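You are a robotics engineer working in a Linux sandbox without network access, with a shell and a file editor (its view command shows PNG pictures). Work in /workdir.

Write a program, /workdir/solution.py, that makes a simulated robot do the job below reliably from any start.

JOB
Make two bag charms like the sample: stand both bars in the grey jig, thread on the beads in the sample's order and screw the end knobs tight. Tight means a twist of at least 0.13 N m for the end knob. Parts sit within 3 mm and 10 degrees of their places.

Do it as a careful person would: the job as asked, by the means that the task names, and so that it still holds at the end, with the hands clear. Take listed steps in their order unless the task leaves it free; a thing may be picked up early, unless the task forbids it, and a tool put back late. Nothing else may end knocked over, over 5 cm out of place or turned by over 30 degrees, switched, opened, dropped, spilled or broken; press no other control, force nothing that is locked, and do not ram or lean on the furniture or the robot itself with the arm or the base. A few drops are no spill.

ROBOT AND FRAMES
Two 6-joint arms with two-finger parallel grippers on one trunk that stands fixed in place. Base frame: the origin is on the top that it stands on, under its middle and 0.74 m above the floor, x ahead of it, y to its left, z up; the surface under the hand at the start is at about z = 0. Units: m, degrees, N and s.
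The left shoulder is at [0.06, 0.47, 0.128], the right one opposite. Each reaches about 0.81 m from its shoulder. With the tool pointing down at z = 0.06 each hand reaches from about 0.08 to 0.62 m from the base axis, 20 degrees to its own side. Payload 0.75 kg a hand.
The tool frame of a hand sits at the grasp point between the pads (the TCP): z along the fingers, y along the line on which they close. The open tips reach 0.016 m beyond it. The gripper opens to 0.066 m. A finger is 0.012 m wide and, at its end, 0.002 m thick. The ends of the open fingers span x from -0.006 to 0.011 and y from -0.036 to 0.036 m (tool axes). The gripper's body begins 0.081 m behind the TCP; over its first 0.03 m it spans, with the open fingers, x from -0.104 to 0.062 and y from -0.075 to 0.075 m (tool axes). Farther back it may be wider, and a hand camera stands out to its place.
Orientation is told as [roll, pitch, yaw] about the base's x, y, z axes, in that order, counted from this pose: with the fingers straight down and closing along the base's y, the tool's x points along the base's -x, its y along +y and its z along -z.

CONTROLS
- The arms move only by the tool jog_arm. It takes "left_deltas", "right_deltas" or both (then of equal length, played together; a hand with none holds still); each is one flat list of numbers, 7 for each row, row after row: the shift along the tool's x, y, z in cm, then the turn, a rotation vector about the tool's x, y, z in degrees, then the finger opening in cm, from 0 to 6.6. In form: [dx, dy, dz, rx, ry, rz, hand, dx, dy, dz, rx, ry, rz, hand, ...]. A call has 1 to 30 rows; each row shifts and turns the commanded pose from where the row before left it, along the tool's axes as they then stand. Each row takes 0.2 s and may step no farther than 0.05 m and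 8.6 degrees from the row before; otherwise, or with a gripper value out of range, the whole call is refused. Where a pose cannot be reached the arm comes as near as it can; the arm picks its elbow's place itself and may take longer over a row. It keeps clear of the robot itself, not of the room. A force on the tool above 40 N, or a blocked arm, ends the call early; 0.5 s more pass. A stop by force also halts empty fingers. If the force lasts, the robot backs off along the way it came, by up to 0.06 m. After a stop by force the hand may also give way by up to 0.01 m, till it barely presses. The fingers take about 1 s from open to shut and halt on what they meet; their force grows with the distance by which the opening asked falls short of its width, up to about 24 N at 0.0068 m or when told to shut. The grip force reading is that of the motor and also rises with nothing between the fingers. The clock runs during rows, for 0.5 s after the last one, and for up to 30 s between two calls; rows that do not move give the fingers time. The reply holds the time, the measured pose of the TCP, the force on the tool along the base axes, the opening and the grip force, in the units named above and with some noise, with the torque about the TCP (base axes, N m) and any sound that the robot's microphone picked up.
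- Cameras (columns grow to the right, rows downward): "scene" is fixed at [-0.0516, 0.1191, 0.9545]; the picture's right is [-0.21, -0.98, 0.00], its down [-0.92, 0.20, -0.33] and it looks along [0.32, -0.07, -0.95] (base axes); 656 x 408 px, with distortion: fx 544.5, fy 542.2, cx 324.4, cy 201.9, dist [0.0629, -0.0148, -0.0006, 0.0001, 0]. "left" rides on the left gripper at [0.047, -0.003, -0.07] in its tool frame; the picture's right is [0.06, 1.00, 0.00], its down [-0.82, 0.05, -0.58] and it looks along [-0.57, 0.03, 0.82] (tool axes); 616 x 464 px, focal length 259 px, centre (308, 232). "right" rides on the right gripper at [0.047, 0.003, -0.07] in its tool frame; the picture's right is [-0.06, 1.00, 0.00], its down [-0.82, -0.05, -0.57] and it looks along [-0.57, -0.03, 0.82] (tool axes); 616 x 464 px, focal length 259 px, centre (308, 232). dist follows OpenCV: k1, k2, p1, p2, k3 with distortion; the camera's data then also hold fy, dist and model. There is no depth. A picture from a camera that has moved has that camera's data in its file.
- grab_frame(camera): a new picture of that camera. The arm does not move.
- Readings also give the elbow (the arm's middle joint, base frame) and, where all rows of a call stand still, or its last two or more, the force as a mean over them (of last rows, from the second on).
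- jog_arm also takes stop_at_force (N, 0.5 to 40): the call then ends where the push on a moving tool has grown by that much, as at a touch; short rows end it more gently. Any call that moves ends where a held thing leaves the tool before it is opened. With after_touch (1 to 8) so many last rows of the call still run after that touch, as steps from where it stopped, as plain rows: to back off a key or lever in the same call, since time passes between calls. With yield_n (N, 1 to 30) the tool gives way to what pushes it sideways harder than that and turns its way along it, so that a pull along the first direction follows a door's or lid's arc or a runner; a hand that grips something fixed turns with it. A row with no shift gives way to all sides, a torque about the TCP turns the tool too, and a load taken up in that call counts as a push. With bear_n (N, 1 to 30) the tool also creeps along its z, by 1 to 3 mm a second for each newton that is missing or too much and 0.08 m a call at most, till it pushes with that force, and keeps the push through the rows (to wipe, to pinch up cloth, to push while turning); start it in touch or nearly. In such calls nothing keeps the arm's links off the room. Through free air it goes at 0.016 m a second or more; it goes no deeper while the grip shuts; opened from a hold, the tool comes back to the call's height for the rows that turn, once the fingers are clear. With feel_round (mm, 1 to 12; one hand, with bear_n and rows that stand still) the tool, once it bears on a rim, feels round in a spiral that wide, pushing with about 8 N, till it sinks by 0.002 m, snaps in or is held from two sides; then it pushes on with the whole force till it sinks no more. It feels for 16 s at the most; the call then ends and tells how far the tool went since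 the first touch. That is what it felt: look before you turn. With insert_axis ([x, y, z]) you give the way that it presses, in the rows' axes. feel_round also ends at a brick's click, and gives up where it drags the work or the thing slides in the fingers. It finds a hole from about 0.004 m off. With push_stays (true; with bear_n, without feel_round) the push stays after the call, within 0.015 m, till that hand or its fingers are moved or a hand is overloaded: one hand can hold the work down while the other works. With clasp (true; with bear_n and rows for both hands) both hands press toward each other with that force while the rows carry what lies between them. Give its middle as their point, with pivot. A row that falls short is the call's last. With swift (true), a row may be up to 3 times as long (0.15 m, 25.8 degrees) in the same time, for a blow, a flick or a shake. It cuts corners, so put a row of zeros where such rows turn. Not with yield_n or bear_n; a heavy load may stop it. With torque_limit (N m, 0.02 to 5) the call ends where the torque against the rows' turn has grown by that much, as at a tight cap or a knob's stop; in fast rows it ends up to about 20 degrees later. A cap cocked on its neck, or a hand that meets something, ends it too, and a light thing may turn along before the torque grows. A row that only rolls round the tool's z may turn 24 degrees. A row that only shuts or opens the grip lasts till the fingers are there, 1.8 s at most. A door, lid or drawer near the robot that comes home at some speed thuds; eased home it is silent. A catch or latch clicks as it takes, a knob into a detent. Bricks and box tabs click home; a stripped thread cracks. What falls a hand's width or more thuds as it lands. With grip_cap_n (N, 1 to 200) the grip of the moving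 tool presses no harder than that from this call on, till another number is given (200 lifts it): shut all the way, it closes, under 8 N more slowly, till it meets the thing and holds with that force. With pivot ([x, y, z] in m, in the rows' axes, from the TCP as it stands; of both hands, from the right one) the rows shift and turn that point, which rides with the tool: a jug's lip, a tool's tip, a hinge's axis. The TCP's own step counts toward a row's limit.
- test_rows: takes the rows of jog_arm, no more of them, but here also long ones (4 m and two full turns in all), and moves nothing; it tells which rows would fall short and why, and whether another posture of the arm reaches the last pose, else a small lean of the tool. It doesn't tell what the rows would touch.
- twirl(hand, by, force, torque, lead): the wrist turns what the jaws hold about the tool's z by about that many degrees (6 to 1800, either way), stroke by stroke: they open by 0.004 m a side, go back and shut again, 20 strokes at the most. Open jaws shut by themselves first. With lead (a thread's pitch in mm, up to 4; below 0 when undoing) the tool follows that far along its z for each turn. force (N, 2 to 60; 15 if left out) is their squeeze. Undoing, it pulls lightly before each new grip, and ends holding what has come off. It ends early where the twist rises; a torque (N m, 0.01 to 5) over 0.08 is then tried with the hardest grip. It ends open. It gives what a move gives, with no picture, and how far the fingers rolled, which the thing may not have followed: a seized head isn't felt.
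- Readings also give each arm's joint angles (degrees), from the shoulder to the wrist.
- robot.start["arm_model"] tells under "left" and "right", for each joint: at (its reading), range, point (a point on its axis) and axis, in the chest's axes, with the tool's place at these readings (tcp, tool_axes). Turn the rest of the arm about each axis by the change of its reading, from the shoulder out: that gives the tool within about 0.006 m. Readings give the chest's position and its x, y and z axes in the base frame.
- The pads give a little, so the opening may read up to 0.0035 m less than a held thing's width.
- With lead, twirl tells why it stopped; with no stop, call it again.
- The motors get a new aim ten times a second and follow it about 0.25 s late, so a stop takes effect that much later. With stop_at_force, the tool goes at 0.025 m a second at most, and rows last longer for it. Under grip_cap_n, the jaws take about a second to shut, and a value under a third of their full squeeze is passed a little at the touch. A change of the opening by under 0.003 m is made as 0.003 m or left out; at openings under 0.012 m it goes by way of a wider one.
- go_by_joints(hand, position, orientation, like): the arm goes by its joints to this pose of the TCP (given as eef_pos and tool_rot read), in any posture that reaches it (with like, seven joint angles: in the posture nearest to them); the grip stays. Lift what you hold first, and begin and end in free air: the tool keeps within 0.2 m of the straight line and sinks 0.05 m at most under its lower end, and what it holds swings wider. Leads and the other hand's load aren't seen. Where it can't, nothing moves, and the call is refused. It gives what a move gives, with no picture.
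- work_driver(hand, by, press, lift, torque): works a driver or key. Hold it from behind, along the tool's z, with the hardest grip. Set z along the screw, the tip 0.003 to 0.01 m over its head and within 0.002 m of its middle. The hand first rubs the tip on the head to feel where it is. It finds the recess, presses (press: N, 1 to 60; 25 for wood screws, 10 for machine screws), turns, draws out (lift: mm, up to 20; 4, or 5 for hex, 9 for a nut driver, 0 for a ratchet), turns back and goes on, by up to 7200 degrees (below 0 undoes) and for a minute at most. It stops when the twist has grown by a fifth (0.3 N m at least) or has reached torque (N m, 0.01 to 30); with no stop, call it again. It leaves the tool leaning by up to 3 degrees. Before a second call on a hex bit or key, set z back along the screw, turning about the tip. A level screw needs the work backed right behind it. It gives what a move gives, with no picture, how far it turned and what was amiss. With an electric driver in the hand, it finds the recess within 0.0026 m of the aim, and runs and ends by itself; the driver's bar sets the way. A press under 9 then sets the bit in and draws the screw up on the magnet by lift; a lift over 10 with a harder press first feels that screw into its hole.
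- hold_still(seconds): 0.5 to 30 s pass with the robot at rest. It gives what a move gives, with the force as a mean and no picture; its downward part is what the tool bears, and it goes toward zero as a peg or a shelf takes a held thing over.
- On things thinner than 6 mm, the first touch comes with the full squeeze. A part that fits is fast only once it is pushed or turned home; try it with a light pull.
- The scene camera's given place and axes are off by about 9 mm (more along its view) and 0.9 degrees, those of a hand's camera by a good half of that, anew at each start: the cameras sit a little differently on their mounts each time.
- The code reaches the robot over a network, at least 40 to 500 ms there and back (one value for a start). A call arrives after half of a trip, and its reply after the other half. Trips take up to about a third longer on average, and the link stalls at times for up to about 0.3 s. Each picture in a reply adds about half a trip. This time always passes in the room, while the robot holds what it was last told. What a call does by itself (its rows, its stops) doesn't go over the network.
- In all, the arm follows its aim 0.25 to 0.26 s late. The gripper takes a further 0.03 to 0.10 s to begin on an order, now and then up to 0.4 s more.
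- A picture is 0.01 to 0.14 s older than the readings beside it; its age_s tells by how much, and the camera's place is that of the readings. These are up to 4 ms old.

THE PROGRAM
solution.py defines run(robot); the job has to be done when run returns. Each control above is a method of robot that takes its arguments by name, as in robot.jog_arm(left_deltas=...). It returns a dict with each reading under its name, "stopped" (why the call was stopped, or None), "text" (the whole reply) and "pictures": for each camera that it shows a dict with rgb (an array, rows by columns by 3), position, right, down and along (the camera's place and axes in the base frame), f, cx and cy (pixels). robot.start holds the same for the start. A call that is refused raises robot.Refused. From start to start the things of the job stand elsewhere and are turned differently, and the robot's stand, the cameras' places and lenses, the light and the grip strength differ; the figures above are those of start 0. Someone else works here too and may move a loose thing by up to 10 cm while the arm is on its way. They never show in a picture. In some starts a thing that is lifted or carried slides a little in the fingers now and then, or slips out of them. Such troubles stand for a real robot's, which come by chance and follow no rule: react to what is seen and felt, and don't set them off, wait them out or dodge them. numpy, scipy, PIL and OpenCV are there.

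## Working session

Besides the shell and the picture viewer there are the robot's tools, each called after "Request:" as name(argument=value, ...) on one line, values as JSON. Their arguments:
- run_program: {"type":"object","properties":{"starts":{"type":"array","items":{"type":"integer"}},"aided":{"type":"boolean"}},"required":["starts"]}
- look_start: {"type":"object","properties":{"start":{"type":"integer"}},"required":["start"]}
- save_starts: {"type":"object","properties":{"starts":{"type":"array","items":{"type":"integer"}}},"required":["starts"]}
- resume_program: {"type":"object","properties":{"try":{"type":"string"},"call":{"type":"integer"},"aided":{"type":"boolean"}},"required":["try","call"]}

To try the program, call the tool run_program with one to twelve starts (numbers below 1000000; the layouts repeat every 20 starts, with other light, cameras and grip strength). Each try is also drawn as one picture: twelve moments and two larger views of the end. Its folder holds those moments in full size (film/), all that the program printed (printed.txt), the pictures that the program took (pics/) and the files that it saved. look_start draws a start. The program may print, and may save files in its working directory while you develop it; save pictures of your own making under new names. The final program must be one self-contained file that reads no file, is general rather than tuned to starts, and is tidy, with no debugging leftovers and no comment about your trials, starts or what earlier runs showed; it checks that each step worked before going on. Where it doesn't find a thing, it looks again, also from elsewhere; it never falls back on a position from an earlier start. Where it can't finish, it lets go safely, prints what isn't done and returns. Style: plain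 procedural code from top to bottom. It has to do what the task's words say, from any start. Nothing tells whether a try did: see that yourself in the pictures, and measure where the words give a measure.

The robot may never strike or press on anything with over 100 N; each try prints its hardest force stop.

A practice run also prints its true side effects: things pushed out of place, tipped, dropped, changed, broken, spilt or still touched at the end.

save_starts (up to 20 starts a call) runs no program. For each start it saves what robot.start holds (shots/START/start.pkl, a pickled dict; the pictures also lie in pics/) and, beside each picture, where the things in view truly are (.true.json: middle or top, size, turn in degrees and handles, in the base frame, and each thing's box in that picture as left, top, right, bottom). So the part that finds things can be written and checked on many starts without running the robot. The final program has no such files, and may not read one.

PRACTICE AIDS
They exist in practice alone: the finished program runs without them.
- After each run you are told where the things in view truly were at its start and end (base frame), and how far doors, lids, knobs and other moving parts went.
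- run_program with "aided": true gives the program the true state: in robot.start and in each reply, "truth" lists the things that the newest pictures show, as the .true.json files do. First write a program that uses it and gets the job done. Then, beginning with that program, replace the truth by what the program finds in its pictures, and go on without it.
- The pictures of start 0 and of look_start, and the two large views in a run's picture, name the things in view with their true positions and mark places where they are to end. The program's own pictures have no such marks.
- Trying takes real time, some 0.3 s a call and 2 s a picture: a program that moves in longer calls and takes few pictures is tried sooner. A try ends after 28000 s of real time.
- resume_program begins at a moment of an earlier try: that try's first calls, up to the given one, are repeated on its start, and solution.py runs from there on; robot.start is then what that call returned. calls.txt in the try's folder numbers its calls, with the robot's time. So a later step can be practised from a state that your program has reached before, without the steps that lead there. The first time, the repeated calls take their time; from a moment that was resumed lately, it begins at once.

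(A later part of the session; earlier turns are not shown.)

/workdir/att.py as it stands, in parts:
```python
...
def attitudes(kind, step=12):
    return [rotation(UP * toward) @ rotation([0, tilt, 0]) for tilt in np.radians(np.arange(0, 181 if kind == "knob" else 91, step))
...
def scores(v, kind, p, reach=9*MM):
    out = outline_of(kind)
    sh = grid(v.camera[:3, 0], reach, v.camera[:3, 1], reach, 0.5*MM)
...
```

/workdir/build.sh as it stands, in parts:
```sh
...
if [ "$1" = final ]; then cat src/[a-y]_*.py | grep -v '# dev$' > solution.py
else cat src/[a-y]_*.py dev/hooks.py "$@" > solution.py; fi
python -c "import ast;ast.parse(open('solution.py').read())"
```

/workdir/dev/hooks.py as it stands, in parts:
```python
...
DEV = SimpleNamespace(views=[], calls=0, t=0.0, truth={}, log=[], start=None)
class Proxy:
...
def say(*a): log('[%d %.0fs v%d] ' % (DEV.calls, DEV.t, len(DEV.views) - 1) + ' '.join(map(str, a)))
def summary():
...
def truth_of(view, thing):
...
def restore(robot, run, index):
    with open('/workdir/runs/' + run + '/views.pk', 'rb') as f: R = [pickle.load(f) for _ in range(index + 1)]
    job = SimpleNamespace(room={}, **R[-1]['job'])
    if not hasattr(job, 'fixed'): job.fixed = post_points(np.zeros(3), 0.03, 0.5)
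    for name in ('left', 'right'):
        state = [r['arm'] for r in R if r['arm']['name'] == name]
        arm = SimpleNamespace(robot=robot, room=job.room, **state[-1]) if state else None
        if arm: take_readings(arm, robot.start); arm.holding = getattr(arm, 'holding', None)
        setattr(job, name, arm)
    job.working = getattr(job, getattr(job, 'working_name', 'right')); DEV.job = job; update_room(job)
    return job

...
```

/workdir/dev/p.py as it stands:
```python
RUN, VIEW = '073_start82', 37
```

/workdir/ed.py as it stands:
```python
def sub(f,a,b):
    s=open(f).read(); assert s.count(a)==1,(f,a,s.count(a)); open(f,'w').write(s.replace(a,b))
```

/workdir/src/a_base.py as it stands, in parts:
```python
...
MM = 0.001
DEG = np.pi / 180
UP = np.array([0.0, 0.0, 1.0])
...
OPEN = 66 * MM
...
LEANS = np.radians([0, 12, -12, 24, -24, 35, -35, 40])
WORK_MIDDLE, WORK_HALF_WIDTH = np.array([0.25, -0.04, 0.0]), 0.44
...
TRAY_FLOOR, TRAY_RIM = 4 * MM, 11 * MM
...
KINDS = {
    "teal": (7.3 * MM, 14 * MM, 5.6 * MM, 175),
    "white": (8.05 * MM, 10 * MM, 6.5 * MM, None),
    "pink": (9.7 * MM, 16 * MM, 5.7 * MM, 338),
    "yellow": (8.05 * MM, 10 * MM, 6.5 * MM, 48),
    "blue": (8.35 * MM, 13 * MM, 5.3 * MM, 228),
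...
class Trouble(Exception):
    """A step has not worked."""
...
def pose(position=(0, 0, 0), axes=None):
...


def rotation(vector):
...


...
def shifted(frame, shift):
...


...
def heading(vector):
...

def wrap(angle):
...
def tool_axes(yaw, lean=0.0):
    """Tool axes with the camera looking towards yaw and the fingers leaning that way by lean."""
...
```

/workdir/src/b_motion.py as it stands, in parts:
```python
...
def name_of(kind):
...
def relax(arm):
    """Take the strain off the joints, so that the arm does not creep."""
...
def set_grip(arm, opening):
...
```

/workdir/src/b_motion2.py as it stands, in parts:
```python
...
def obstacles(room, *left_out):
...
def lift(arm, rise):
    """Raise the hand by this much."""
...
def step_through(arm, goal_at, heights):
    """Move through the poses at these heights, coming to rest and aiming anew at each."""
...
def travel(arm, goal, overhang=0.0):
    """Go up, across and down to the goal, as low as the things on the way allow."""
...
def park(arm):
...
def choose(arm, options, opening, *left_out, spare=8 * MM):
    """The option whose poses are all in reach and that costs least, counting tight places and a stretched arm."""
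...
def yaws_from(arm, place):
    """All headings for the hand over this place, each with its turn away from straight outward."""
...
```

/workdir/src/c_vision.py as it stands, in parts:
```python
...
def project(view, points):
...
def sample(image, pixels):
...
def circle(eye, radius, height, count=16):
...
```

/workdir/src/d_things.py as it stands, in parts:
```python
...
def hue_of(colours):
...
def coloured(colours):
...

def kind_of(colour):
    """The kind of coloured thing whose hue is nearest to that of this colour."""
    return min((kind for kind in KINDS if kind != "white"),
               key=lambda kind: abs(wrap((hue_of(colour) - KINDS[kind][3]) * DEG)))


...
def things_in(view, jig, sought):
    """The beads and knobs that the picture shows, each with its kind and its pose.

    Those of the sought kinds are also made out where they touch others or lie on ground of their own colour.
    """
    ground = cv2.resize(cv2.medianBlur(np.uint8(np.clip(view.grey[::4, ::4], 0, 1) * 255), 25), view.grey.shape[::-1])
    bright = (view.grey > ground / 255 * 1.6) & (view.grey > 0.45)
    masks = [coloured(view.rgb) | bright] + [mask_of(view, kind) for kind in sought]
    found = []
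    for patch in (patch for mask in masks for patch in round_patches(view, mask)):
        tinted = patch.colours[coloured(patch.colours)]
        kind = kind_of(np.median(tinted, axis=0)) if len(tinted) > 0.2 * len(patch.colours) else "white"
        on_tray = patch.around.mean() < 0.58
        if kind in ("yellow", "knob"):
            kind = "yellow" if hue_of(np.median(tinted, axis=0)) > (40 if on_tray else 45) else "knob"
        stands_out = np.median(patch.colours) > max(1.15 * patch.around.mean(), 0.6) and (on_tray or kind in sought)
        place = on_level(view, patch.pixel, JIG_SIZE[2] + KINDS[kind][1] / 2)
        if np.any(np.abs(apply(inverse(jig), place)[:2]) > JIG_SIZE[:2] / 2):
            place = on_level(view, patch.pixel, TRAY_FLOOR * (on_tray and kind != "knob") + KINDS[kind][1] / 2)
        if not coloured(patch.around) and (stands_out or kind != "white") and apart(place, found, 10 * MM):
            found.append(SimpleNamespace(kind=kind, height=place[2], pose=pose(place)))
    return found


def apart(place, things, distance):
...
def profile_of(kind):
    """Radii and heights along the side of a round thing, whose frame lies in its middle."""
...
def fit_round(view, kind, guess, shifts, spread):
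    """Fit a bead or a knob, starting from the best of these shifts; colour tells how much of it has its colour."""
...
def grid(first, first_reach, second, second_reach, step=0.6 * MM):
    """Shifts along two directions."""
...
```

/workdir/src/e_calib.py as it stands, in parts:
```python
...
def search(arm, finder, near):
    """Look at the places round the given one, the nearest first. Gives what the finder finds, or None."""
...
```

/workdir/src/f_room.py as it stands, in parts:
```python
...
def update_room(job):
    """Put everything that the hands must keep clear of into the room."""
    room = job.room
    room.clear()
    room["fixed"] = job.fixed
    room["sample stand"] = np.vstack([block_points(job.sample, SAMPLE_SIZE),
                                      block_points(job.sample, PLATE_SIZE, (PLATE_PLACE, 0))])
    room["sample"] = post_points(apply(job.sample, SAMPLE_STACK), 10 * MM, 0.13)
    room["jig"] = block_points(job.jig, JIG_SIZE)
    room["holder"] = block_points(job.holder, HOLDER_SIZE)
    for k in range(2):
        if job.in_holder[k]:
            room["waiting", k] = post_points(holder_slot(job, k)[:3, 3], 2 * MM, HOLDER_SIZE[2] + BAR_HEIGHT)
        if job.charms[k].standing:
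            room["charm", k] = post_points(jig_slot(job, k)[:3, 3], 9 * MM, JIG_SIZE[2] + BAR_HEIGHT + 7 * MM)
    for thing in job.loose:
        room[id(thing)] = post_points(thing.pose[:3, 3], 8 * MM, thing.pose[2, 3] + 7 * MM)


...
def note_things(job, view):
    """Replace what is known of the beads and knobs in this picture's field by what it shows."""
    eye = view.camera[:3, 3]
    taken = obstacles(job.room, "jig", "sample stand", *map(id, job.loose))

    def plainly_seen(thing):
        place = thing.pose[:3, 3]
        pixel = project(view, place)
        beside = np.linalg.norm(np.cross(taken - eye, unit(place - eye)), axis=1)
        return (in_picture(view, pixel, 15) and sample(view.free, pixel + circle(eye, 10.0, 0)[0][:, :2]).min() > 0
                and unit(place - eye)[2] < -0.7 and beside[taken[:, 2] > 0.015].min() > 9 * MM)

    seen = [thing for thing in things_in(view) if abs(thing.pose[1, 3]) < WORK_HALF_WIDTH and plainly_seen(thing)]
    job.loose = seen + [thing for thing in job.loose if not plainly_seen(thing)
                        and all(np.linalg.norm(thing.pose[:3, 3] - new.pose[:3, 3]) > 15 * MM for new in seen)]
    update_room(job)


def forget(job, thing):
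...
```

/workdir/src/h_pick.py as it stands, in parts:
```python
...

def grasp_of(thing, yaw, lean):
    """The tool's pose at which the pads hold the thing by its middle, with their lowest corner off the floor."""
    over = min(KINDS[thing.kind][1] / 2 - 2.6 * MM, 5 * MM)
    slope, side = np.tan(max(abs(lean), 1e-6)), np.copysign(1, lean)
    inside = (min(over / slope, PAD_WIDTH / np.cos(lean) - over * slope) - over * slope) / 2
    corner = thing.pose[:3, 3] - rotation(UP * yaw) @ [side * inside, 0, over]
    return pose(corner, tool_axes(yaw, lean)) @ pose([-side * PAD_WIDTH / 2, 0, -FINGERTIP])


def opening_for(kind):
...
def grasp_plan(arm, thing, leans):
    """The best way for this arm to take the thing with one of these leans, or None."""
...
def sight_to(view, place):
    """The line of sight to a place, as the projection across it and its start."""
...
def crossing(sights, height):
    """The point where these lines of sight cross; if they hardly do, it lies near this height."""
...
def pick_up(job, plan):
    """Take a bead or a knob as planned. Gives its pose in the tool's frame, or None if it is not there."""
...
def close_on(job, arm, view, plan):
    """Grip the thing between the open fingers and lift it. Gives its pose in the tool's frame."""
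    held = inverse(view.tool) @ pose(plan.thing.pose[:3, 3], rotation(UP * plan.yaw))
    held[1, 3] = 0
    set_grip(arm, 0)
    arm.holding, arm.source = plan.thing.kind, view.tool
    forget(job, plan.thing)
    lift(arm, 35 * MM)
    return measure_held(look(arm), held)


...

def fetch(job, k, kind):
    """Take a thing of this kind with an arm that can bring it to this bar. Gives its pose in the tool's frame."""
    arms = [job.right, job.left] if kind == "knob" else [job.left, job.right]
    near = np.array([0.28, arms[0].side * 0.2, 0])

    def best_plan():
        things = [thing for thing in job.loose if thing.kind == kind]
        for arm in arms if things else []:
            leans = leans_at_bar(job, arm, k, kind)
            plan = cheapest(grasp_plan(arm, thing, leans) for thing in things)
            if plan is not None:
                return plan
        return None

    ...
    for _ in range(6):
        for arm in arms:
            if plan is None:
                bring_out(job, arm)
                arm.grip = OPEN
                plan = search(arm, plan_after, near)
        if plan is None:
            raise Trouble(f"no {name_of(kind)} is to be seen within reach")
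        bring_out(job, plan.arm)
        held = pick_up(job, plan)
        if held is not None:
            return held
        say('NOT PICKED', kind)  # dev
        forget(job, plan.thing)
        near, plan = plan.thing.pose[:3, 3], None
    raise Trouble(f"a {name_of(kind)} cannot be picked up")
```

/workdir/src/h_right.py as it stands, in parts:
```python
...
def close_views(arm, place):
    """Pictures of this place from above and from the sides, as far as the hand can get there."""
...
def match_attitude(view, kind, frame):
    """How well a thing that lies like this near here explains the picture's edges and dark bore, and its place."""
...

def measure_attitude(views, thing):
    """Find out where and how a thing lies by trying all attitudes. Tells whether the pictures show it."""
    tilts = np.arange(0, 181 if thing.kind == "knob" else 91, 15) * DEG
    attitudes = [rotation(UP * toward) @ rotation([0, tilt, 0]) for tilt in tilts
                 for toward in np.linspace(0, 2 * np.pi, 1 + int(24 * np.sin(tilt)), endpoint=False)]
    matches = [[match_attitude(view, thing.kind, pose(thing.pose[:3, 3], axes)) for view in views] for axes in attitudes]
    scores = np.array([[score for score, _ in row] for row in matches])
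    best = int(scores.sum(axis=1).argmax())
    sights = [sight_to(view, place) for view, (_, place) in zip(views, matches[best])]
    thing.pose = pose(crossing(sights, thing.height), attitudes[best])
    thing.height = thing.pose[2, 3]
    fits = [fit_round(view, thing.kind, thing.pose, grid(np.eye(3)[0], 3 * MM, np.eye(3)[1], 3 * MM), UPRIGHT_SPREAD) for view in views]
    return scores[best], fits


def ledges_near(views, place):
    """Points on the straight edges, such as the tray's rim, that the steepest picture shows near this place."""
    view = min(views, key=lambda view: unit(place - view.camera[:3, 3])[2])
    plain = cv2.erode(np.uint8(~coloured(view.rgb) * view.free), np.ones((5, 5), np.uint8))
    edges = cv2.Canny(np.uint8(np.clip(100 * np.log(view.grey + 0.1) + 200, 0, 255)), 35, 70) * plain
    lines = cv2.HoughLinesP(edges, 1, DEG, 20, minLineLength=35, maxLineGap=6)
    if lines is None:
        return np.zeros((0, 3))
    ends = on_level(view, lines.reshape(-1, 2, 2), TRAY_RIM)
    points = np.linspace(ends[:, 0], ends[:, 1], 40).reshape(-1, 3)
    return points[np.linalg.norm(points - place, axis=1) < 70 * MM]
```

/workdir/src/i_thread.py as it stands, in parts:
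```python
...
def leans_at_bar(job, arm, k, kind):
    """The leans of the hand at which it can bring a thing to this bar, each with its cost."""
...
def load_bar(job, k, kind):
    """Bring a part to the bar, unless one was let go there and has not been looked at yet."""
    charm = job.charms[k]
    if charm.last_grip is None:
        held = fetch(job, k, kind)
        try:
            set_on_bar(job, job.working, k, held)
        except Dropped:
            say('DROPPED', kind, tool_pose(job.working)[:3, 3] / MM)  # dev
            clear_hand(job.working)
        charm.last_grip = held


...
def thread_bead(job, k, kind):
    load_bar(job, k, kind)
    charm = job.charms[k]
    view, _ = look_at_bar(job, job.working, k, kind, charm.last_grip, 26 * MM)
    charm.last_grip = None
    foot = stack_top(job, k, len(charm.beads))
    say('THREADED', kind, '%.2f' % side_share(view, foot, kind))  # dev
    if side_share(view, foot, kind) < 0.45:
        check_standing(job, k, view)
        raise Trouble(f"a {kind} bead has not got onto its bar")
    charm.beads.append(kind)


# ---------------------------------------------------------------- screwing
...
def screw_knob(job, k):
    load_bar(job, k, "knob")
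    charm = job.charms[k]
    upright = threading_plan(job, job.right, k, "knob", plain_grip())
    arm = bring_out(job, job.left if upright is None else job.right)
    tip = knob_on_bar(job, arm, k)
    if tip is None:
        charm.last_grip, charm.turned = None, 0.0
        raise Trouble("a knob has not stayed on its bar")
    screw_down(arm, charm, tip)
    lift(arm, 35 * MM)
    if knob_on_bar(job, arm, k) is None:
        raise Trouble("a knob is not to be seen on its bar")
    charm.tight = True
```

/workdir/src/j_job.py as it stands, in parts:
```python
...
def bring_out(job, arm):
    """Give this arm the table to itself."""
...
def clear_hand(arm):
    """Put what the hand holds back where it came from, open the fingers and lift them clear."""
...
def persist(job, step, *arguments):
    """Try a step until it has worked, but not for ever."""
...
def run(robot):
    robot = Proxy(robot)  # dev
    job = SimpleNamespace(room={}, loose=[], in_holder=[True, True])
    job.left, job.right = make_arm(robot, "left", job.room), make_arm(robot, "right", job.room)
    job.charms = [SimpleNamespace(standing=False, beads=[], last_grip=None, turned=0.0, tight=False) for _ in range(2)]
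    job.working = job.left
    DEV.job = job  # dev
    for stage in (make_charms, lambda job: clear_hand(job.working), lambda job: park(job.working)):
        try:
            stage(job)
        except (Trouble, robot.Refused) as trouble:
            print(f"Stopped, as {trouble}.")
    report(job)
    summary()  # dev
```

View /workdir/v/a.png

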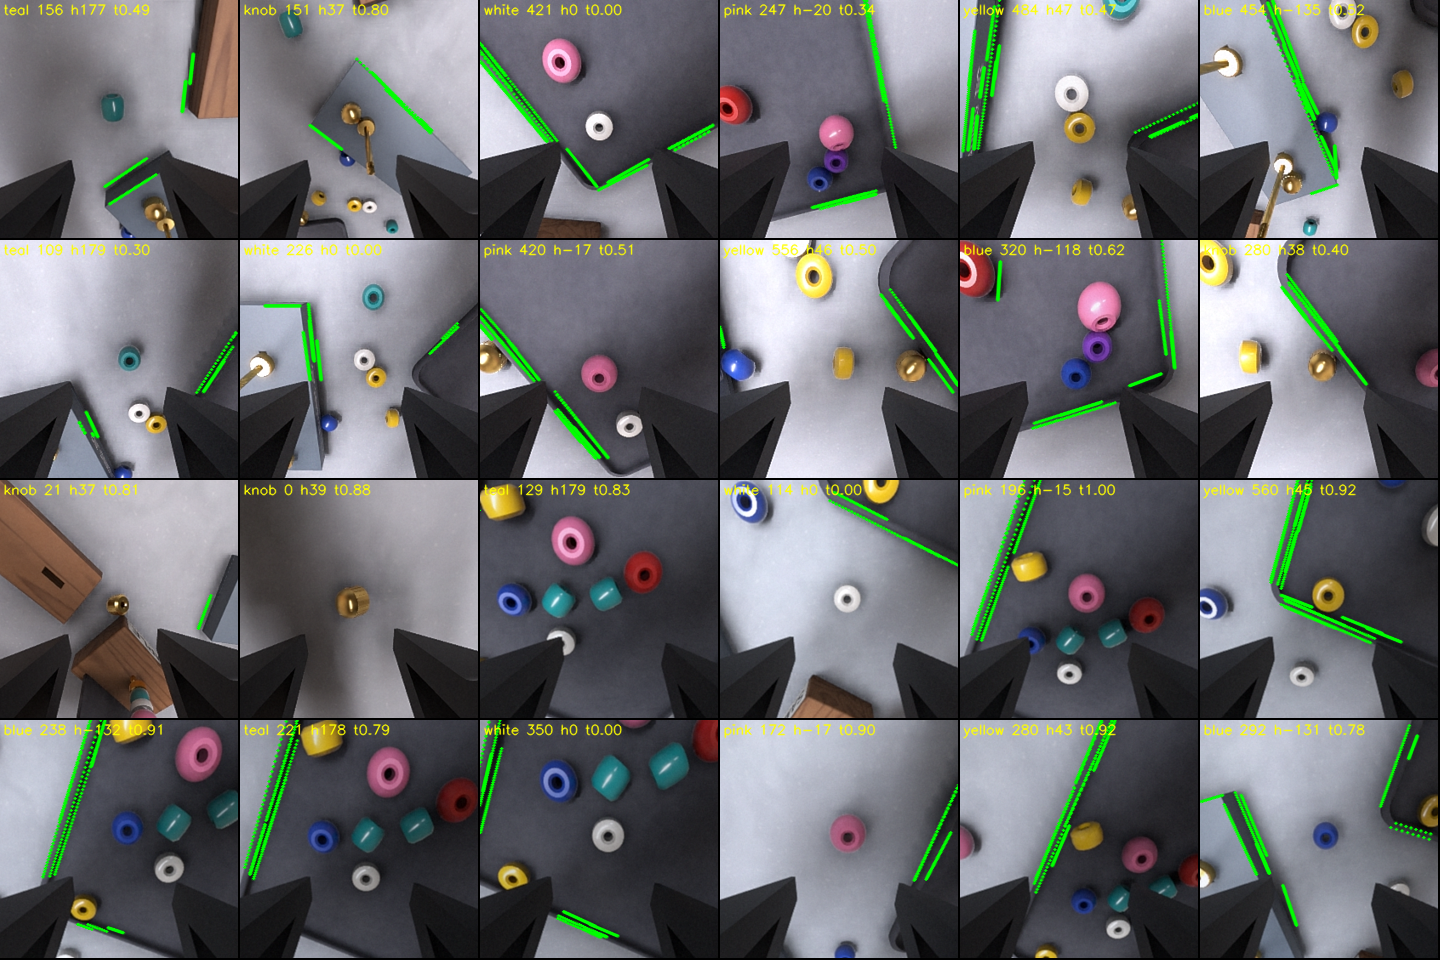

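```bash
cd /workdir; cat runs/078_start116/printed.txt | head -30; python - <<'E'
import glob,re,numpy as np,collections
W=collections.defaultdict(list); Z=[]
for f in glob.glob('runs/0[5-7]*/log.txt'):
    kind=None; first=False
    for l in open(f):
        m=re.search(r'\]\s+(\w+) fit ',l)
        if m: kind=m[1]; first=True
        m=re.search(r'dz (-?[\d.]+) size',l)
        if m: dz=float(m[1])
        m=re.search(r'held( SLID)? .* w ([\d.]+)',l)
        if m and first: W[kind].append(float(m[2])); first=False; Z.append(dz)
for k,w in W.items(): print(k,len(w),np.percentile(w,[0,1,50,99,100]))
print(np.percentile(Z,[0,1,10,50,90,99,100]))
E
```

```text
time_s: 371.9
left_eef_pos: [0.2318, 0.062, 0.1549]
left_tool_rot: [-1.0, 2.0, -94.0]
left_force: [2.2, -7.8, 3.1]
left_torque: [0.19, 0.2, -0.01]
left_grip_width: 0.0
left_grip_force: 21.7
left_joint angles: [67.2, 18.8, 0.0, 78.5, -0.1, 85.0, -26.9]
left_elbow: [0.1191, 0.3291, 0.3931]
right_eef_pos: [0.3228, -0.4072, 0.289]
right_tool_rot: [-0.4, -0.7, -2.4]
right_force: [-0.1, -0.1, 0.6]
right_torque: [-0.02, -0.01, 0.02]
right_grip_width: 0.0245
right_grip_force: 0.1
right_joint angles: [13.8, -16.2, 0.0, 95.4, -0.6, 100.3, 16.1]
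right_elbow: [0.0341, -0.4759, 0.433]
left joints allow a turn about the tool's z of: [140.0, -200.0]
chest position: [0.0001, 0.0, 0.1279]
chest axes: [[1.0, 0.0, 0.0], [0.0, 1.0, 0.0], [0.0, 0.0, 1.0]]
stopped in row 8 (left hand): the held thing left the tool; the commanded pose is now the measured one
None [('teal bead', [0.305, -0.129, 0.008], 87, -84.0), ('teal bead', [0.133, -0.068, 0.04], 0, 94.0), ('bead tray', [0.198, 0.155, 0.006], 0, -122.0)]
None [('teal bead', [0.305, -0.129, 0.008], 87, -84.0), ('teal bead', [0.133, -0.068, 0.04], 0, 94.0), ('bead tray', [0.198, 0.155, 0.006], 0, -122.0)]
None [('teal bead', [0.305, -0.129, 0.008], 87, -84.0), ('teal bead', [0.133, -0.068, 0.04], 0, 94.0), ('bead tray', [0.198, 0.155, 0.006], 0, -122.0)]
[{'name': 'teal bead', 'centre': [0.305, -0.129, 0.008], 'size': [0.015, 0.015, 0.014], 'yaw': -84.0, 'tilt': 87, 'foot_top_z': [-0.003, 0.018]}, {'name': 'teal bead', 'centre': [0.133, -0.068, 0.04], 'size': [0.015, 0.015, 0.014], 'yaw': 94.0, 'tilt': 0, 'foot_top_z': [0.033, 0.047]}, {'name': 'bead tray', 'centre': [0.198, 0.155, 0.006], 'size': [0.2, 0.165, 0.011], 'yaw': -122.0, 'tilt': 0, 'foot_top_z': [0.0, 0.011]}] ['beading jig', 'charm bar', 'teal bead', 'white bead', 'pink bead', 'yellow bead', 'blue bead', 'charm bar', 'teal bead', 'white bead', 'pink bead', 'yellow bead', 'blue bead', 'end knob', 'end knob', 'bead tray']
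teal 88 [12.9   13.161 13.4   13.713 13.8  ]
white 89 [14.8   14.976 15.4   15.7   15.7  ]
pink 86 [17.6   17.685 17.9   18.35  19.2  ]
yellow 86 [15.   15.   15.3  15.72 16.4 ]
blue 87 [15.    15.    15.4   16.528 16.7  ]
knob 90 [13.5   13.589 13.9   14.144 14.5  ]
[-2.6   -1.775 -0.9    0.1    1.     3.45   3.8  ]
```

```bash
cd /workdir; python - <<'E'
from ed import sub
# kinds
sub('src/d_things.py','''def kind_of(colour):
    """The kind of coloured thing whose hue is nearest to that of this colour."""
    return min((kind for kind in KINDS if kind != "white"),
               key=lambda kind: abs(wrap((hue_of(colour) - KINDS[kind][3]) * DEG)))
''','''def kind_of(colours, yellow_from):
    """The kind of thing that has these colours. A golden one is a yellow bead from the given hue on."""
    tinted = colours[coloured(colours)]
    if len(tinted) <= 0.2 * len(colours):
        return "white"
    hue = hue_of(np.median(tinted, axis=0))
    kind = min((kind for kind in KINDS if kind != "white"), key=lambda kind: abs(wrap((hue - KINDS[kind][3]) * DEG)))
    if kind in ("yellow", "knob"):
        return "yellow" if hue > yellow_from else "knob"
    return kind
''')
sub('src/d_things.py','''        tinted = patch.colours[coloured(patch.colours)]
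        kind = kind_of(np.median(tinted, axis=0)) if len(tinted) > 0.2 * len(patch.colours) else "white"
        on_tray = patch.around.mean() < 0.58
        if kind in ("yellow", "knob"):
            kind = "yellow" if hue_of(np.median(tinted, axis=0)) > (40 if on_tray else 45) else "knob"
''','''        on_tray = patch.around.mean() < 0.58
        kind = kind_of(patch.colours, 40 if on_tray else 45)
''')
sub('src/f_room.py','''    seen = [thing for thing in things_in(view) if abs(thing.pose[1, 3]) < WORK_HALF_WIDTH and plainly_seen(thing)]
    job.loose = seen + [thing for thing in job.loose if not plainly_seen(thing)
                        and all(np.linalg.norm(thing.pose[:3, 3] - new.pose[:3, 3]) > 15 * MM for new in seen)]
''','''    seen = [thing for thing in things_in(view, job.jig, job.upset) if plainly_seen(thing)
            and abs(thing.pose[1, 3]) < WORK_HALF_WIDTH and apart(thing.pose[:3, 3], job.mistaken, 10 * MM)]
    job.loose = seen + [old for old in job.loose if not plainly_seen(old) and apart(old.pose[:3, 3], seen, 15 * MM)]
''')
sub('src/f_room.py','''    room["fixed"] = job.fixed
''','''    room["fixed"], room["ledges"] = job.fixed, job.ledges
''')
sub('src/j_job.py','job = SimpleNamespace(room={}, loose=[], in_holder=[True, True])','job = SimpleNamespace(room={}, loose=[], mistaken=[], upset=set(), ledges=np.zeros((0, 3)), in_holder=[True, True])')
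sub('src/h_pick.py','''def grasp_of(thing, yaw, lean):''','''def rest_of(thing):
    """How high a thing's middle is over what it lies on."""
    axis = thing.pose[:3, 2]
    return np.max(profile_of(thing.kind) @ [np.hypot(axis[0], axis[1]), -axis[2]])


def grasp_of(thing, yaw, lean):''')
sub('src/h_pick.py','over = min(KINDS[thing.kind][1] / 2 - 2.6 * MM, 5 * MM)','over = min(rest_of(thing) - 2.6 * MM, 5 * MM)')
sub('src/h_pick.py','''    set_grip(arm, 0)
    arm.holding, arm.source = plan.thing.kind, view.tool
    forget(job, plan.thing)
''','''    set_grip(arm, 0)
    forget(job, plan.thing)
    if arm.width > 2 * KINDS[plan.thing.kind][0] + 1.5 * MM:
        raise Trouble(f"the fingers have closed on more than a {name_of(plan.thing.kind)}")
    arm.holding, arm.source = plan.thing.kind, view.tool
''')
s=open('src/h_pick.py').read()
i=s.index('def fetch(job, k, kind):'); fetch=s[i:]
open('src/h_pick.py','w').write(s[:i].rstrip('\n')+'\n')
s=open('src/h_right.py').read()
a=s[s.index('    fits = [fit_round(view, thing.kind'):s.index('def ledges_near')]
s=s.replace(a,'''    spots = [place + grid(view.camera[:3, 0], 5 * MM, view.camera[:3, 1], 5 * MM) for view, (_, place) in pairs]
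    colours = np.vstack([sample(view.rgb, project(view, spot)) for view, spot in zip(views, spots)])
    say('ATTITUDE', thing.kind, thing.pose[:3, 3] / MM, 'tilt %.0f to %.0f' % (np.arccos(thing.pose[2, 2]) / DEG, heading(thing.pose[:3, 2]) / DEG), scores[best], kind_of(colours, 41), truth_of(views[0], thing))  # dev
    return np.median(scores[best]) > 0.63 and kind_of(colours, 41) == thing.kind


''').replace('''    sights = [sight_to(view, place) for view, (_, place) in zip(views, matches[best])]
    thing.pose = pose(crossing(sights, thing.height), attitudes[best])
''','''    pairs = list(zip(views, matches[best]))
    thing.pose = pose(crossing([sight_to(view, place) for view, (_, place) in pairs], thing.height), attitudes[best])
''')
s+='''

def tilt_of(kind, axis):
    """How far from upright a thing with this axis is. A bead may stand on either end."""
    return np.arccos(np.clip(axis[2] if kind == "knob" else abs(axis[2]), -1, 1))


def turning_plan(arm, thing):
    """The best way to take a tilted thing so that leaning the hand the other way rights it, or None."""
    options = []
    for yaw in heading(thing.pose[:3, 2]) + np.arange(0, 360, 15) * DEG:
        for lean in LEANS:
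            grasp, axis = grasp_of(thing, yaw, lean), tool_axes(yaw, lean).T @ thing.pose[:3, 2]
            left = min(tilt_of(thing.kind, tool_axes(0, other) @ axis) for other in LEANS)
            options.append(SimpleNamespace(cost=8 * left + 8 * abs(axis[1]) + abs(lean), axis=axis, arm=arm, thing=thing,
                                           poses=[grasp, shifted(grasp, UP * 0.04)], yaw=yaw, lean=lean))
    return choose(arm, options, opening_for(thing.kind), id(thing))


def set_down(job, plan):
    """Set the held thing down as upright as can be, where it lay or on freer ground beside it."""
    arm, thing = plan.arm, plan.thing
    floor = thing.pose[:3, 3] - UP * rest_of(thing)
    points = obstacles(job.room)
    points = points[points[:, 2] > floor[2] + 4 * MM, :2]
    aside = circle(UP, 22 * MM, 0, 8)[0] if floor[2] < TRAY_RIM else np.zeros((0, 3))
    options = []
    for spot in [floor, *(floor + aside)]:
        crowding = max(0.0, 28 * MM - np.linalg.norm(points - spot[:2], axis=1).min()) / (5 * MM)
        upright = SimpleNamespace(kind=thing.kind, pose=pose(spot + UP * KINDS[thing.kind][1] / 2))
        for lean in LEANS:
            cost = 8 * tilt_of(thing.kind, tool_axes(0, lean) @ plan.axis) + crowding + 20 * np.linalg.norm(spot - floor)
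            for yaw, _ in yaws_from(arm, spot):
                goal = grasp_of(upright, yaw, lean)
                options.append(SimpleNamespace(cost=cost + 0.3 * abs(wrap(yaw - plan.yaw)), place=upright.pose,
                                               poses=[goal, shifted(goal, UP * 0.04)], yaw=yaw, lean=lean))
    put = choose(arm, options, opening_for(thing.kind))
    if put is None:
        raise Trouble(f"there is no room to set a {name_of(thing.kind)} down")
    travel(arm, put.poses[1], 5 * MM)
    step_through(arm, lambda rise: shifted(put.poses[0], UP * rise), np.array([16, 7, 2, 0]) * MM)
    rep(arm, put.poses[0], 'SET DOWN %s' % (put.place[:3, 3] / MM))  # dev
    relax(arm)
    set_grip(arm, opening_for(thing.kind))
    lift(arm, 40 * MM)
    thing.pose, thing.height = put.place, put.place[2, 3]
    job.loose.append(thing)
    update_room(job)


def set_upright(job, arm, thing):
    """Look closely at a thing that may have fallen, and turn it until it stands. Tells whether it does."""
    for turns in range(5):
        views = close_views(arm, thing.pose[:3, 3])
        expected = SimpleNamespace(pose=thing.pose)
        if len(views) < 2 or not measure_attitude(views, thing):
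            job.mistaken += [] if turns else [expected]
            return False
        job.ledges = ledges_near(views, thing.pose[:3, 3])
        update_room(job)
        if tilt_of(thing.kind, thing.pose[:3, 2]) < 20 * DEG:
            thing.pose = pose(thing.pose[:3, 3])
            return True
        plan = turning_plan(arm, thing)
        if plan is None or pick_up(job, plan) is None:
            return False
        set_down(job, plan)
    return False


# ---------------------------------------------------------------- fetching

'''+fetch.replace('''        bring_out(job, plan.arm)
        held = pick_up(job, plan)
        if held is not None:
            return held
        say('NOT PICKED', kind)  # dev
        forget(job, plan.thing)
        near, plan = plan.thing.pose[:3, 3], None
''','''        arm, thing = bring_out(job, plan.arm), plan.thing
        if kind in job.upset:
            plan = grasp_plan(arm, thing, leans_at_bar(job, arm, k, kind)) if set_upright(job, arm, thing) else None
        held = None if plan is None else pick_up(job, plan)
        if held is not None:
            return held
        say('NOT PICKED', kind)  # dev
        forget(job, thing)
        near, plan = thing.pose[:3, 3], None
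''')
open('src/h_right.py','w').write(s)
sub('src/i_thread.py','''        held = fetch(job, k, kind)
        try:''','''        held = fetch(job, k, kind)
        try:''')
E
grep -n "upset\|mistaken" src/*.py
```

```text
src/f_room.py:67:    seen = [thing for thing in things_in(view, job.jig, job.upset) if plainly_seen(thing)
src/f_room.py:68:            and abs(thing.pose[1, 3]) < WORK_HALF_WIDTH and apart(thing.pose[:3, 3], job.mistaken, 10 * MM)]
src/h_right.py:120:            job.mistaken += [] if turns else [expected]
src/h_right.py:164:        if kind in job.upset:
src/j_job.py:83:    job = SimpleNamespace(room={}, loose=[], mistaken=[], upset=set(), ledges=np.zeros((0, 3)), in_holder=[True, True])
```

```bash
cd /workdir; python - <<'E'
from ed import sub
sub('src/f_room.py','''    seen = [thing for thing in things_in(view, job.jig, job.upset) if plainly_seen(thing)
            and abs(thing.pose[1, 3]) < WORK_HALF_WIDTH and apart(thing.pose[:3, 3], job.mistaken, 10 * MM)]
''','''    seen = [thing for thing in things_in(view, job.jig, set(job.astray))
            if abs(thing.pose[1, 3]) < WORK_HALF_WIDTH and plainly_seen(thing)]
''')
sub('src/j_job.py','loose=[], mistaken=[], upset=set(), ledges','loose=[], astray=[], ledges')
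sub('src/h_pick.py','''    """Grip the thing between the open fingers and lift it. Gives its pose in the tool's frame."""
''','''    """Grip the thing between the open fingers and lift it. Gives its pose in the tool's frame.

    From now on it counts as astray, until it has been seen on its bar.
    """
''')
sub('src/h_pick.py','''    forget(job, plan.thing)
    if arm.width >''','''    forget(job, plan.thing)
    job.astray.append(plan.thing.kind)
    if arm.width >''')
sub('src/i_thread.py','''    charm.beads.append(kind)
''','''    charm.beads.append(kind)
    job.astray.remove(kind)
''')
sub('src/i_thread.py','''    charm.tight = True
''','''    charm.tight = True
    job.astray.remove("knob")
''')
s=open('src/h_right.py').read()
def rep(name,nxt,new):
    global s
    s=s[:s.index('def '+name+'(')]+new+s[s.index(nxt):]
rep('measure_attitude','def ledges_near','''def measure_attitude(views, thing):
    """The pose of a thing that may lie any way up, found by trying all ways, or None if the pictures do not show it."""
    frames = [pose(thing.pose[:3, 3], rotation(UP * toward) @ rotation([0, tilt, 0]))
              for tilt in np.arange(0, 181 if thing.kind == "knob" else 91, 15) * DEG
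              for toward in np.linspace(0, 2 * np.pi, 1 + int(24 * np.sin(tilt)), endpoint=False)]
    matches = [[match_attitude(view, thing.kind, frame) for view in views] for frame in frames]
    best = np.argmax([sum(score for score, _ in row) for row in matches])
    scores, places = zip(*matches[best])
    patch = grid(np.eye(3)[0], 4 * MM, np.eye(3)[1], 4 * MM)
    colours = np.vstack([sample(view.rgb, project(view, place + patch)) for view, place in zip(views, places)])
    say('ATTITUDE', thing.kind, crossing(list(map(sight_to, views, places)), thing.height) / MM, 'tilt %.0f to %.0f' % (np.arccos(frames[best][2, 2]) / DEG, heading(frames[best][:3, 2]) / DEG), np.array(scores), kind_of(colours, 41), truth_of(views[0], thing))  # dev
    if np.median(scores) < 0.63 or kind_of(colours, 41) != thing.kind:
        return None
    return pose(crossing(list(map(sight_to, views, places)), thing.height), frames[best][:3, :3])


''')
rep('set_upright','# ---------------------------------------------------------------- fetching','''def set_upright(job, arm, thing):
    """Look closely at a thing that may have fallen, and turn it until it stands. Tells whether it does."""
    for _ in range(5):
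        views = close_views(arm, thing.pose[:3, 3])
        found = measure_attitude(views, thing) if len(views) > 1 else None
        if found is None:
            return False
        thing.pose, thing.height, job.ledges = found, found[2, 3], ledges_near(views, found[:3, 3])
        update_room(job)
        if tilt_of(thing.kind, found[:3, 2]) < 20 * DEG:
            thing.pose = pose(found[:3, 3])
            return True
        plan = turning_plan(arm, thing)
        if plan is None or pick_up(job, plan) is None:
            return False
        set_down(job, plan)
    return False


''')
s=s.replace('''        things = [thing for thing in job.loose if thing.kind == kind]
''','''        things = [thing for thing in job.loose if thing.kind == kind and apart(thing.pose[:3, 3], given_up, 10 * MM)]
''').replace('''    near = np.array([0.28, arms[0].side * 0.2, 0])
''','''    near, given_up = np.array([0.28, arms[0].side * 0.2, 0]), []
''').replace('''        if kind in job.upset:
            plan = grasp_plan(arm, thing, leans_at_bar(job, arm, k, kind)) if set_upright(job, arm, thing) else None
''','''        if kind in job.astray:
            plan = grasp_plan(arm, thing, leans_at_bar(job, arm, k, kind)) if set_upright(job, arm, thing) else None
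            given_up += [thing] if plan is None else []
''')
open('src/h_right.py','w').write(s)
sub('dev/hooks.py',"    if not hasattr(job, 'fixed')","    job.astray, job.ledges = list(getattr(job, 'astray', [])), getattr(job, 'ledges', np.zeros((0, 3)))\n    if not hasattr(job, 'fixed')")
E
cat > dev/e33.py <<'E'
def run(robot):
    robot = Proxy(robot)
    job = restore(robot, RUN, VIEW)
    for a in (job.left, job.right): a.lead = np.zeros(6); a.holding = None
    job.loose = []; job.astray = ['teal', 'white', 'pink', 'yellow', 'blue', 'knob'] * 2; update_room(job)
    job.left.grip = job.right.grip = OPEN
    steps = [(thread_bead, k, kind) for k in range(2) for kind in ['teal', 'white', 'pink', 'yellow', 'blue']]
    steps += [(load_bar, k, 'knob') for k in range(2)]
    for step in steps:
        try: persist(job, *step); print(step[1:], 'ok %.0f' % DEV.t)
        except Trouble as t: print(step[1:], 'FAILED', t)
    clear_hand(job.working); park(job.working)
    summary()
E
echo "RUN, VIEW = '079_start86', 71" > dev/p.py; ./build.sh dev/p.py dev/e33.py; grep -n grab_frame runs/079_start86/calls.txt | sed -n '26,32p'; head -3 runs/079_start86/calls.txt; awk '$1>=318 && $1<=328' runs/079_start86/calls.txt;  awk '$1>=345 && $1<=356' runs/080_start82/calls.txt
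```

```text
54:54 98.5 s grab_frame
56:56 101.0 s grab_frame
58:58 108.3 s grab_frame
61:61 116.8 s grab_frame
63:63 118.2 s grab_frame
72:72 127.5 s grab_frame
75:75 129.6 s grab_frame
1 1.9 s jog_arm
2 5.4 s jog_arm
3 5.5 s grab_frame
318 408.8 s jog_arm
319 408.9 s grab_frame
320 410.5 s jog_arm
321 410.7 s grab_frame
322 413.4 s jog_arm
323 413.6 s grab_frame
324 417.7 s jog_arm
325 417.8 s grab_frame
326 424.9 s jog_arm
327 425.9 s jog_arm
328 426.1 s grab_frame
345 528.6 s jog_arm
346 529.0 s grab_frame
347 530.8 s jog_arm
348 531.1 s grab_frame
349 534.1 s jog_arm
350 534.4 s grab_frame
351 539.0 s jog_arm
352 539.3 s grab_frame
353 545.5 s jog_arm
354 545.8 s grab_frame
355 550.3 s jog_arm
356 550.6 s grab_frame
```

Request:
resume_program(try="079_start86", call=323, aided=true)

```text
start 86: the program ran to its end; ended at 2498 s after 1193 calls; force stops 0; side effects: none; picture: runs/081_start86/film.png
truly, at the start (base frame, m): beading jig middle [0.2, -0.014, 0.012], turned 117.0 degrees; charm bar middle [0.166, -0.137, 0.055], turned -99.0 degrees; teal bead middle [0.436, 0.14, 0.011], turned 76.0 degrees; white bead middle [0.416, 0.056, 0.009], turned 76.0 degrees; pink bead middle [0.346, 0.162, 0.012], turned 76.0 degrees; yellow bead middle [0.326, 0.078, 0.009], turned 76.0 degrees; blue bead middle [0.336, 0.12, 0.011], turned 76.0 degrees; charm bar middle [0.158, -0.186, 0.055], turned -99.0 degrees; teal bead middle [0.401, 0.192, 0.011], turned 76.0 degrees; white bead middle [0.381, 0.109, 0.009], turned 76.0 degrees; pink bead middle [0.371, 0.067, 0.012], turned 76.0 degrees; yellow bead middle [0.357, 0.203, 0.009], turned 76.0 degrees; blue bead middle [0.426, 0.098, 0.011], turned 76.0 degrees; end knob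 middle [0.39, -0.151, 0.008], turned 60.0 degrees; end knob middle [0.287, -0.186, 0.008], turned -125.0 degrees; sample charm middle [0.476, -0.06, 0.075], turned -52.0 degrees
truly, at the end (base frame, m): beading jig middle [0.2, -0.014, 0.012], turned 117.0 degrees; charm bar middle [0.184, 0.017, 0.057], turned -63.0 degrees; teal bead middle [0.184, 0.017, 0.04], turned -15.0 degrees; white bead middle [0.216, -0.045, 0.052], turned -6.0 degrees; pink bead middle [0.215, -0.045, 0.065], turned 96.0 degrees; yellow bead middle [0.184, 0.017, 0.078], turned -126.0 degrees; blue bead middle [0.245, -0.018, 0.008], turned 50.0 degrees; charm bar middle [0.216, -0.045, 0.057], turned -63.0 degrees; teal bead middle [0.215, -0.046, 0.04], turned 95.0 degrees; white bead middle [0.184, 0.017, 0.052], turned 178.0 degrees; pink bead middle [0.184, 0.016, 0.065], turned 71.0 degrees; yellow bead middle [0.216, -0.045, 0.078], turned -125.0 degrees; blue bead middle [0.216, -0.045, 0.089], turned 92.0 degrees; end knob middle [0.216, -0.045, 0.108], turned 96.0 degrees; rack side middle [0.312, -0.455, 0.085], turned -90.0 degrees; rack peg middle [0.333, -0.365, 0.039], turned 90.0 degrees
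(0, 'teal') ok 488
(0, 'white') ok 546
(0, 'pink') ok 651
(0, 'yellow') ok 778
(0, 'blue') ok 892
(1, 'teal') ok 1043
(1, 'white') ok 1353
(1, 'pink') ok 1410
(1, 'yellow') ok 1480
Trying again, as no blue bead is to be seen within reach.
Trying again, as no blue bead is to be seen within reach.
Trying again, as no blue bead is to be seen within reach.
Trying again, as no blue bead is to be seen within reach.
Trying again, as no blue bead is to be seen within reach.
(1, 'blue') FAILED no blue bead is to be seen within reach
(0, 'knob') ok 2094
Trying again, as no knob is to be seen within reach.
Trying again, as no knob is to be seen within reach.
Trying again, as no knob is to be seen within reach.
Trying again, as no knob is to be seen within reach.
Trying again, as no knob is to be seen within reach.
(1, 'knob') FAILED no knob is to be seen within reach
[134 633s v42]   held SLID 0.77 c0.89 s0.69 w 18.0 [ 1.84  0.   10.93]
[173 695s v53]   held SLID 0.68 c0.76 s0.76 w 15.2 [ 3.38  0.   13.38]
[249 818s v76] NOT PICKED blue
[281 877s v87] MISSED blue
[397 1102s v122] NOT PICKED white
20 events; []
```

```bash
cd /workdir; grep -E "ATTITUDE|SET DOWN|NOT PICKED|MISSED|TROUBLE|THREADED|DROPPED|stopped|heard|SLID" runs/081_start86/log.txt | cut -c1-175
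```

```text
[17 451s v7] ATTITUDE teal [239.68  80.49   6.23] tilt 0 to 0 [0.98 0.9  0.92 0.88 0.76] teal true [233, 86, 7] tilt 180
[46 488s v13] THREADED teal 1.00
[56 510s v18] ATTITUDE white [418.61  48.03   7.73] tilt 0 to 0 [0.95 0.91 1.09 0.9  0.87] white true [412, 56, 9] tilt 0
[85 546s v24] THREADED white 1.00
[95 566s v29] ATTITUDE pink [441.39 182.13  12.05] tilt 45 to -21 [0.93 0.81 0.88 0.81 0.82] pink true [433, 190, 14] tilt 47
[110 591s v33] SET DOWN [418.78 182.19  11.44] miss out/side/up [ 0.75 -0.41  0.75] rot [ 0.2 -0.   0.2] Fz 3.7 w 18.0
[123 612s v38] ATTITUDE pink [418.75 178.34  10.46] tilt 0 to 0 [0.92 0.84 0.98 0.86 0.85] pink true [410, 186, 12] tilt 0
[134 633s v42]   held SLID 0.77 c0.89 s0.69 w 18.0 [ 1.84  0.   10.93] [ 0.3  -0.65  2.92] fit [-0.23 -0.65  3.88 -1.41] true-tool [-9.  9. -7.] tilt 2
[152 651s v44] THREADED pink 1.00
[162 672s v49] ATTITUDE yellow [299.42   7.37   7.4 ] tilt 75 to -150 [0.85 0.79 0.71 0.83 0.87] yellow true [294, 13, 8] tilt 82
[173 695s v53]   held SLID 0.68 c0.76 s0.76 w 15.2 [ 3.38  0.   13.38] [-0.07 -0.64 -1.98] fit [-0.48 -0.64 -1.75  0.53] true-tool [-11.   4. -11.] tilt 82
[179 709s v53] SET DOWN [284.17  -8.3    4.22] miss out/side/up [-0.    0.87 -2.12] rot [-0.2  0.1 -0.2] Fz 0.5 w 15.2
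[193 738s v58] ATTITUDE yellow [283.03  -7.86   3.5 ] tilt 0 to 0 [0.94 0.94 0.96 0.94 0.74] yellow true [277, -2, 5] tilt 180
[224 778s v65] THREADED yellow 1.00
[234 798s v70] ATTITUDE blue [461.49 155.61   8.43] tilt 0 to 0 [0.85 0.77 0.88 0.73 0.73] blue true [453, 164, 11] tilt 0
[249 818s v76] NOT PICKED blue
[261 844s v82] ATTITUDE blue [449.37 162.1    8.21] tilt 0 to 0 [0.85 0.81 0.87 0.73 0.75] blue true [441, 170, 11] tilt 0
[281 877s v87] MISSED blue
[298 892s v89] THREADED blue 1.00
[310 924s v94] ATTITUDE teal [ 243.44 -132.41    7.37] tilt 90 to -101 [0.87 0.72 0.71 0.87 0.85] teal true [240, -127, 8] tilt 93
[327 965s v98] SET DOWN [ 243.01 -132.54    8.31] miss out/side/up [ 0.01 -1.34  0.1 ] rot [0.3 0.1 0. ] Fz 4.9 w 13.5
[341 1000s v103] ATTITUDE teal [ 244.38 -131.15    6.83] tilt 0 to 0 [0.93 0.8  0.85 0.88 0.96] teal true [241, -126, 7] tilt 180
[370 1043s v109] THREADED teal 1.00
[397 1102s v122] ATTITUDE white [204.78  21.42  38.72] tilt 75 to -75 [0.46 0.55 0.56 0.52 0.75] yellow true [247, 47, 5] tilt 0
[397 1102s v122] NOT PICKED white
[415 1144s v131] ATTITUDE white [271.01  38.08   6.47] tilt 75 to -30 [0.73 0.86 0.66 0.71 0.69] yellow true [247, 47, 5] tilt 0
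[415 1144s v131] NOT PICKED white
[462 1252s v153] ATTITUDE white [253.46  41.6    3.34] tilt 0 to 0 [0.85 0.92 0.96 0.88 0.67] white true [247, 47, 5] tilt 0
[478 1279s v159] NOT PICKED white
[490 1309s v165] ATTITUDE white [253.41  41.53   3.32] tilt 0 to 0 [0.84 0.9  0.96 0.88 0.72] white true [247, 47, 5] tilt 0
[520 1353s v171] THREADED white 1.00
[530 1374s v176] ATTITUDE pink [371.8   68.31  10.57] tilt 0 to 0 [0.9  0.87 0.99 0.84 0.85] pink true [365, 75, 12] tilt 0
[557 1410s v182] THREADED pink 1.00
[576 1446s v191] ATTITUDE yellow [276.43  45.1    3.78] tilt 0 to 0 [0.9  0.94 0.91 0.9  0.9 ] yellow true [270, 51, 5] tilt 0
[604 1480s v197] THREADED yellow 1.00
[630 1532s v210] ATTITUDE blue [250.76 -22.9    7.11] tilt 75 to -120 [0.81 0.77 0.76] blue true [245, -18, 8] tilt 68
[630 1532s v210] NOT PICKED blue
[671 1594s v230] TROUBLE thread_bead no blue bead is to be seen within reach [ 411.23 -256.88  212.69]
[715 1680s v250] TROUBLE thread_bead no blue bead is to be seen within reach [ 125.22 -248.96  215.03]
[759 1767s v270] TROUBLE thread_bead no blue bead is to be seen within reach [ 125.94 -248.82  214.02]
[803 1856s v290] TROUBLE thread_bead no blue bead is to be seen within reach [ 124.84 -249.1   215.49]
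[847 1947s v310] TROUBLE thread_bead no blue bead is to be seen within reach [ 126.28 -249.79  217.46]
[891 2036s v330] TROUBLE thread_bead no blue bead is to be seen within reach [ 125.72 -246.62  216.44]
[903 2061s v335] ATTITUDE knob [333.17  24.66   8.4 ] tilt 0 to 0 [0.74 0.74 0.8  0.78 0.82] knob true [327, 32, 8] tilt 0
[968 2154s v360] TROUBLE load_bar no knob is to be seen within reach [121.71 251.21 221.93]
[1012 2221s v380] TROUBLE load_bar no knob is to be seen within reach [122.9  252.24 222.59]
[1056 2289s v400] TROUBLE load_bar no knob is to be seen within reach [124.02 246.26 222.57]
[1100 2356s v420] TROUBLE load_bar no knob is to be seen within reach [123.12 250.71 221.85]
[1144 2423s v440] TROUBLE load_bar no knob is to be seen within reach [121.26 253.6  222.3 ]
[1188 2490s v460] TROUBLE load_bar no knob is to be seen within reach [124.01 251.58 221.3 ]
```

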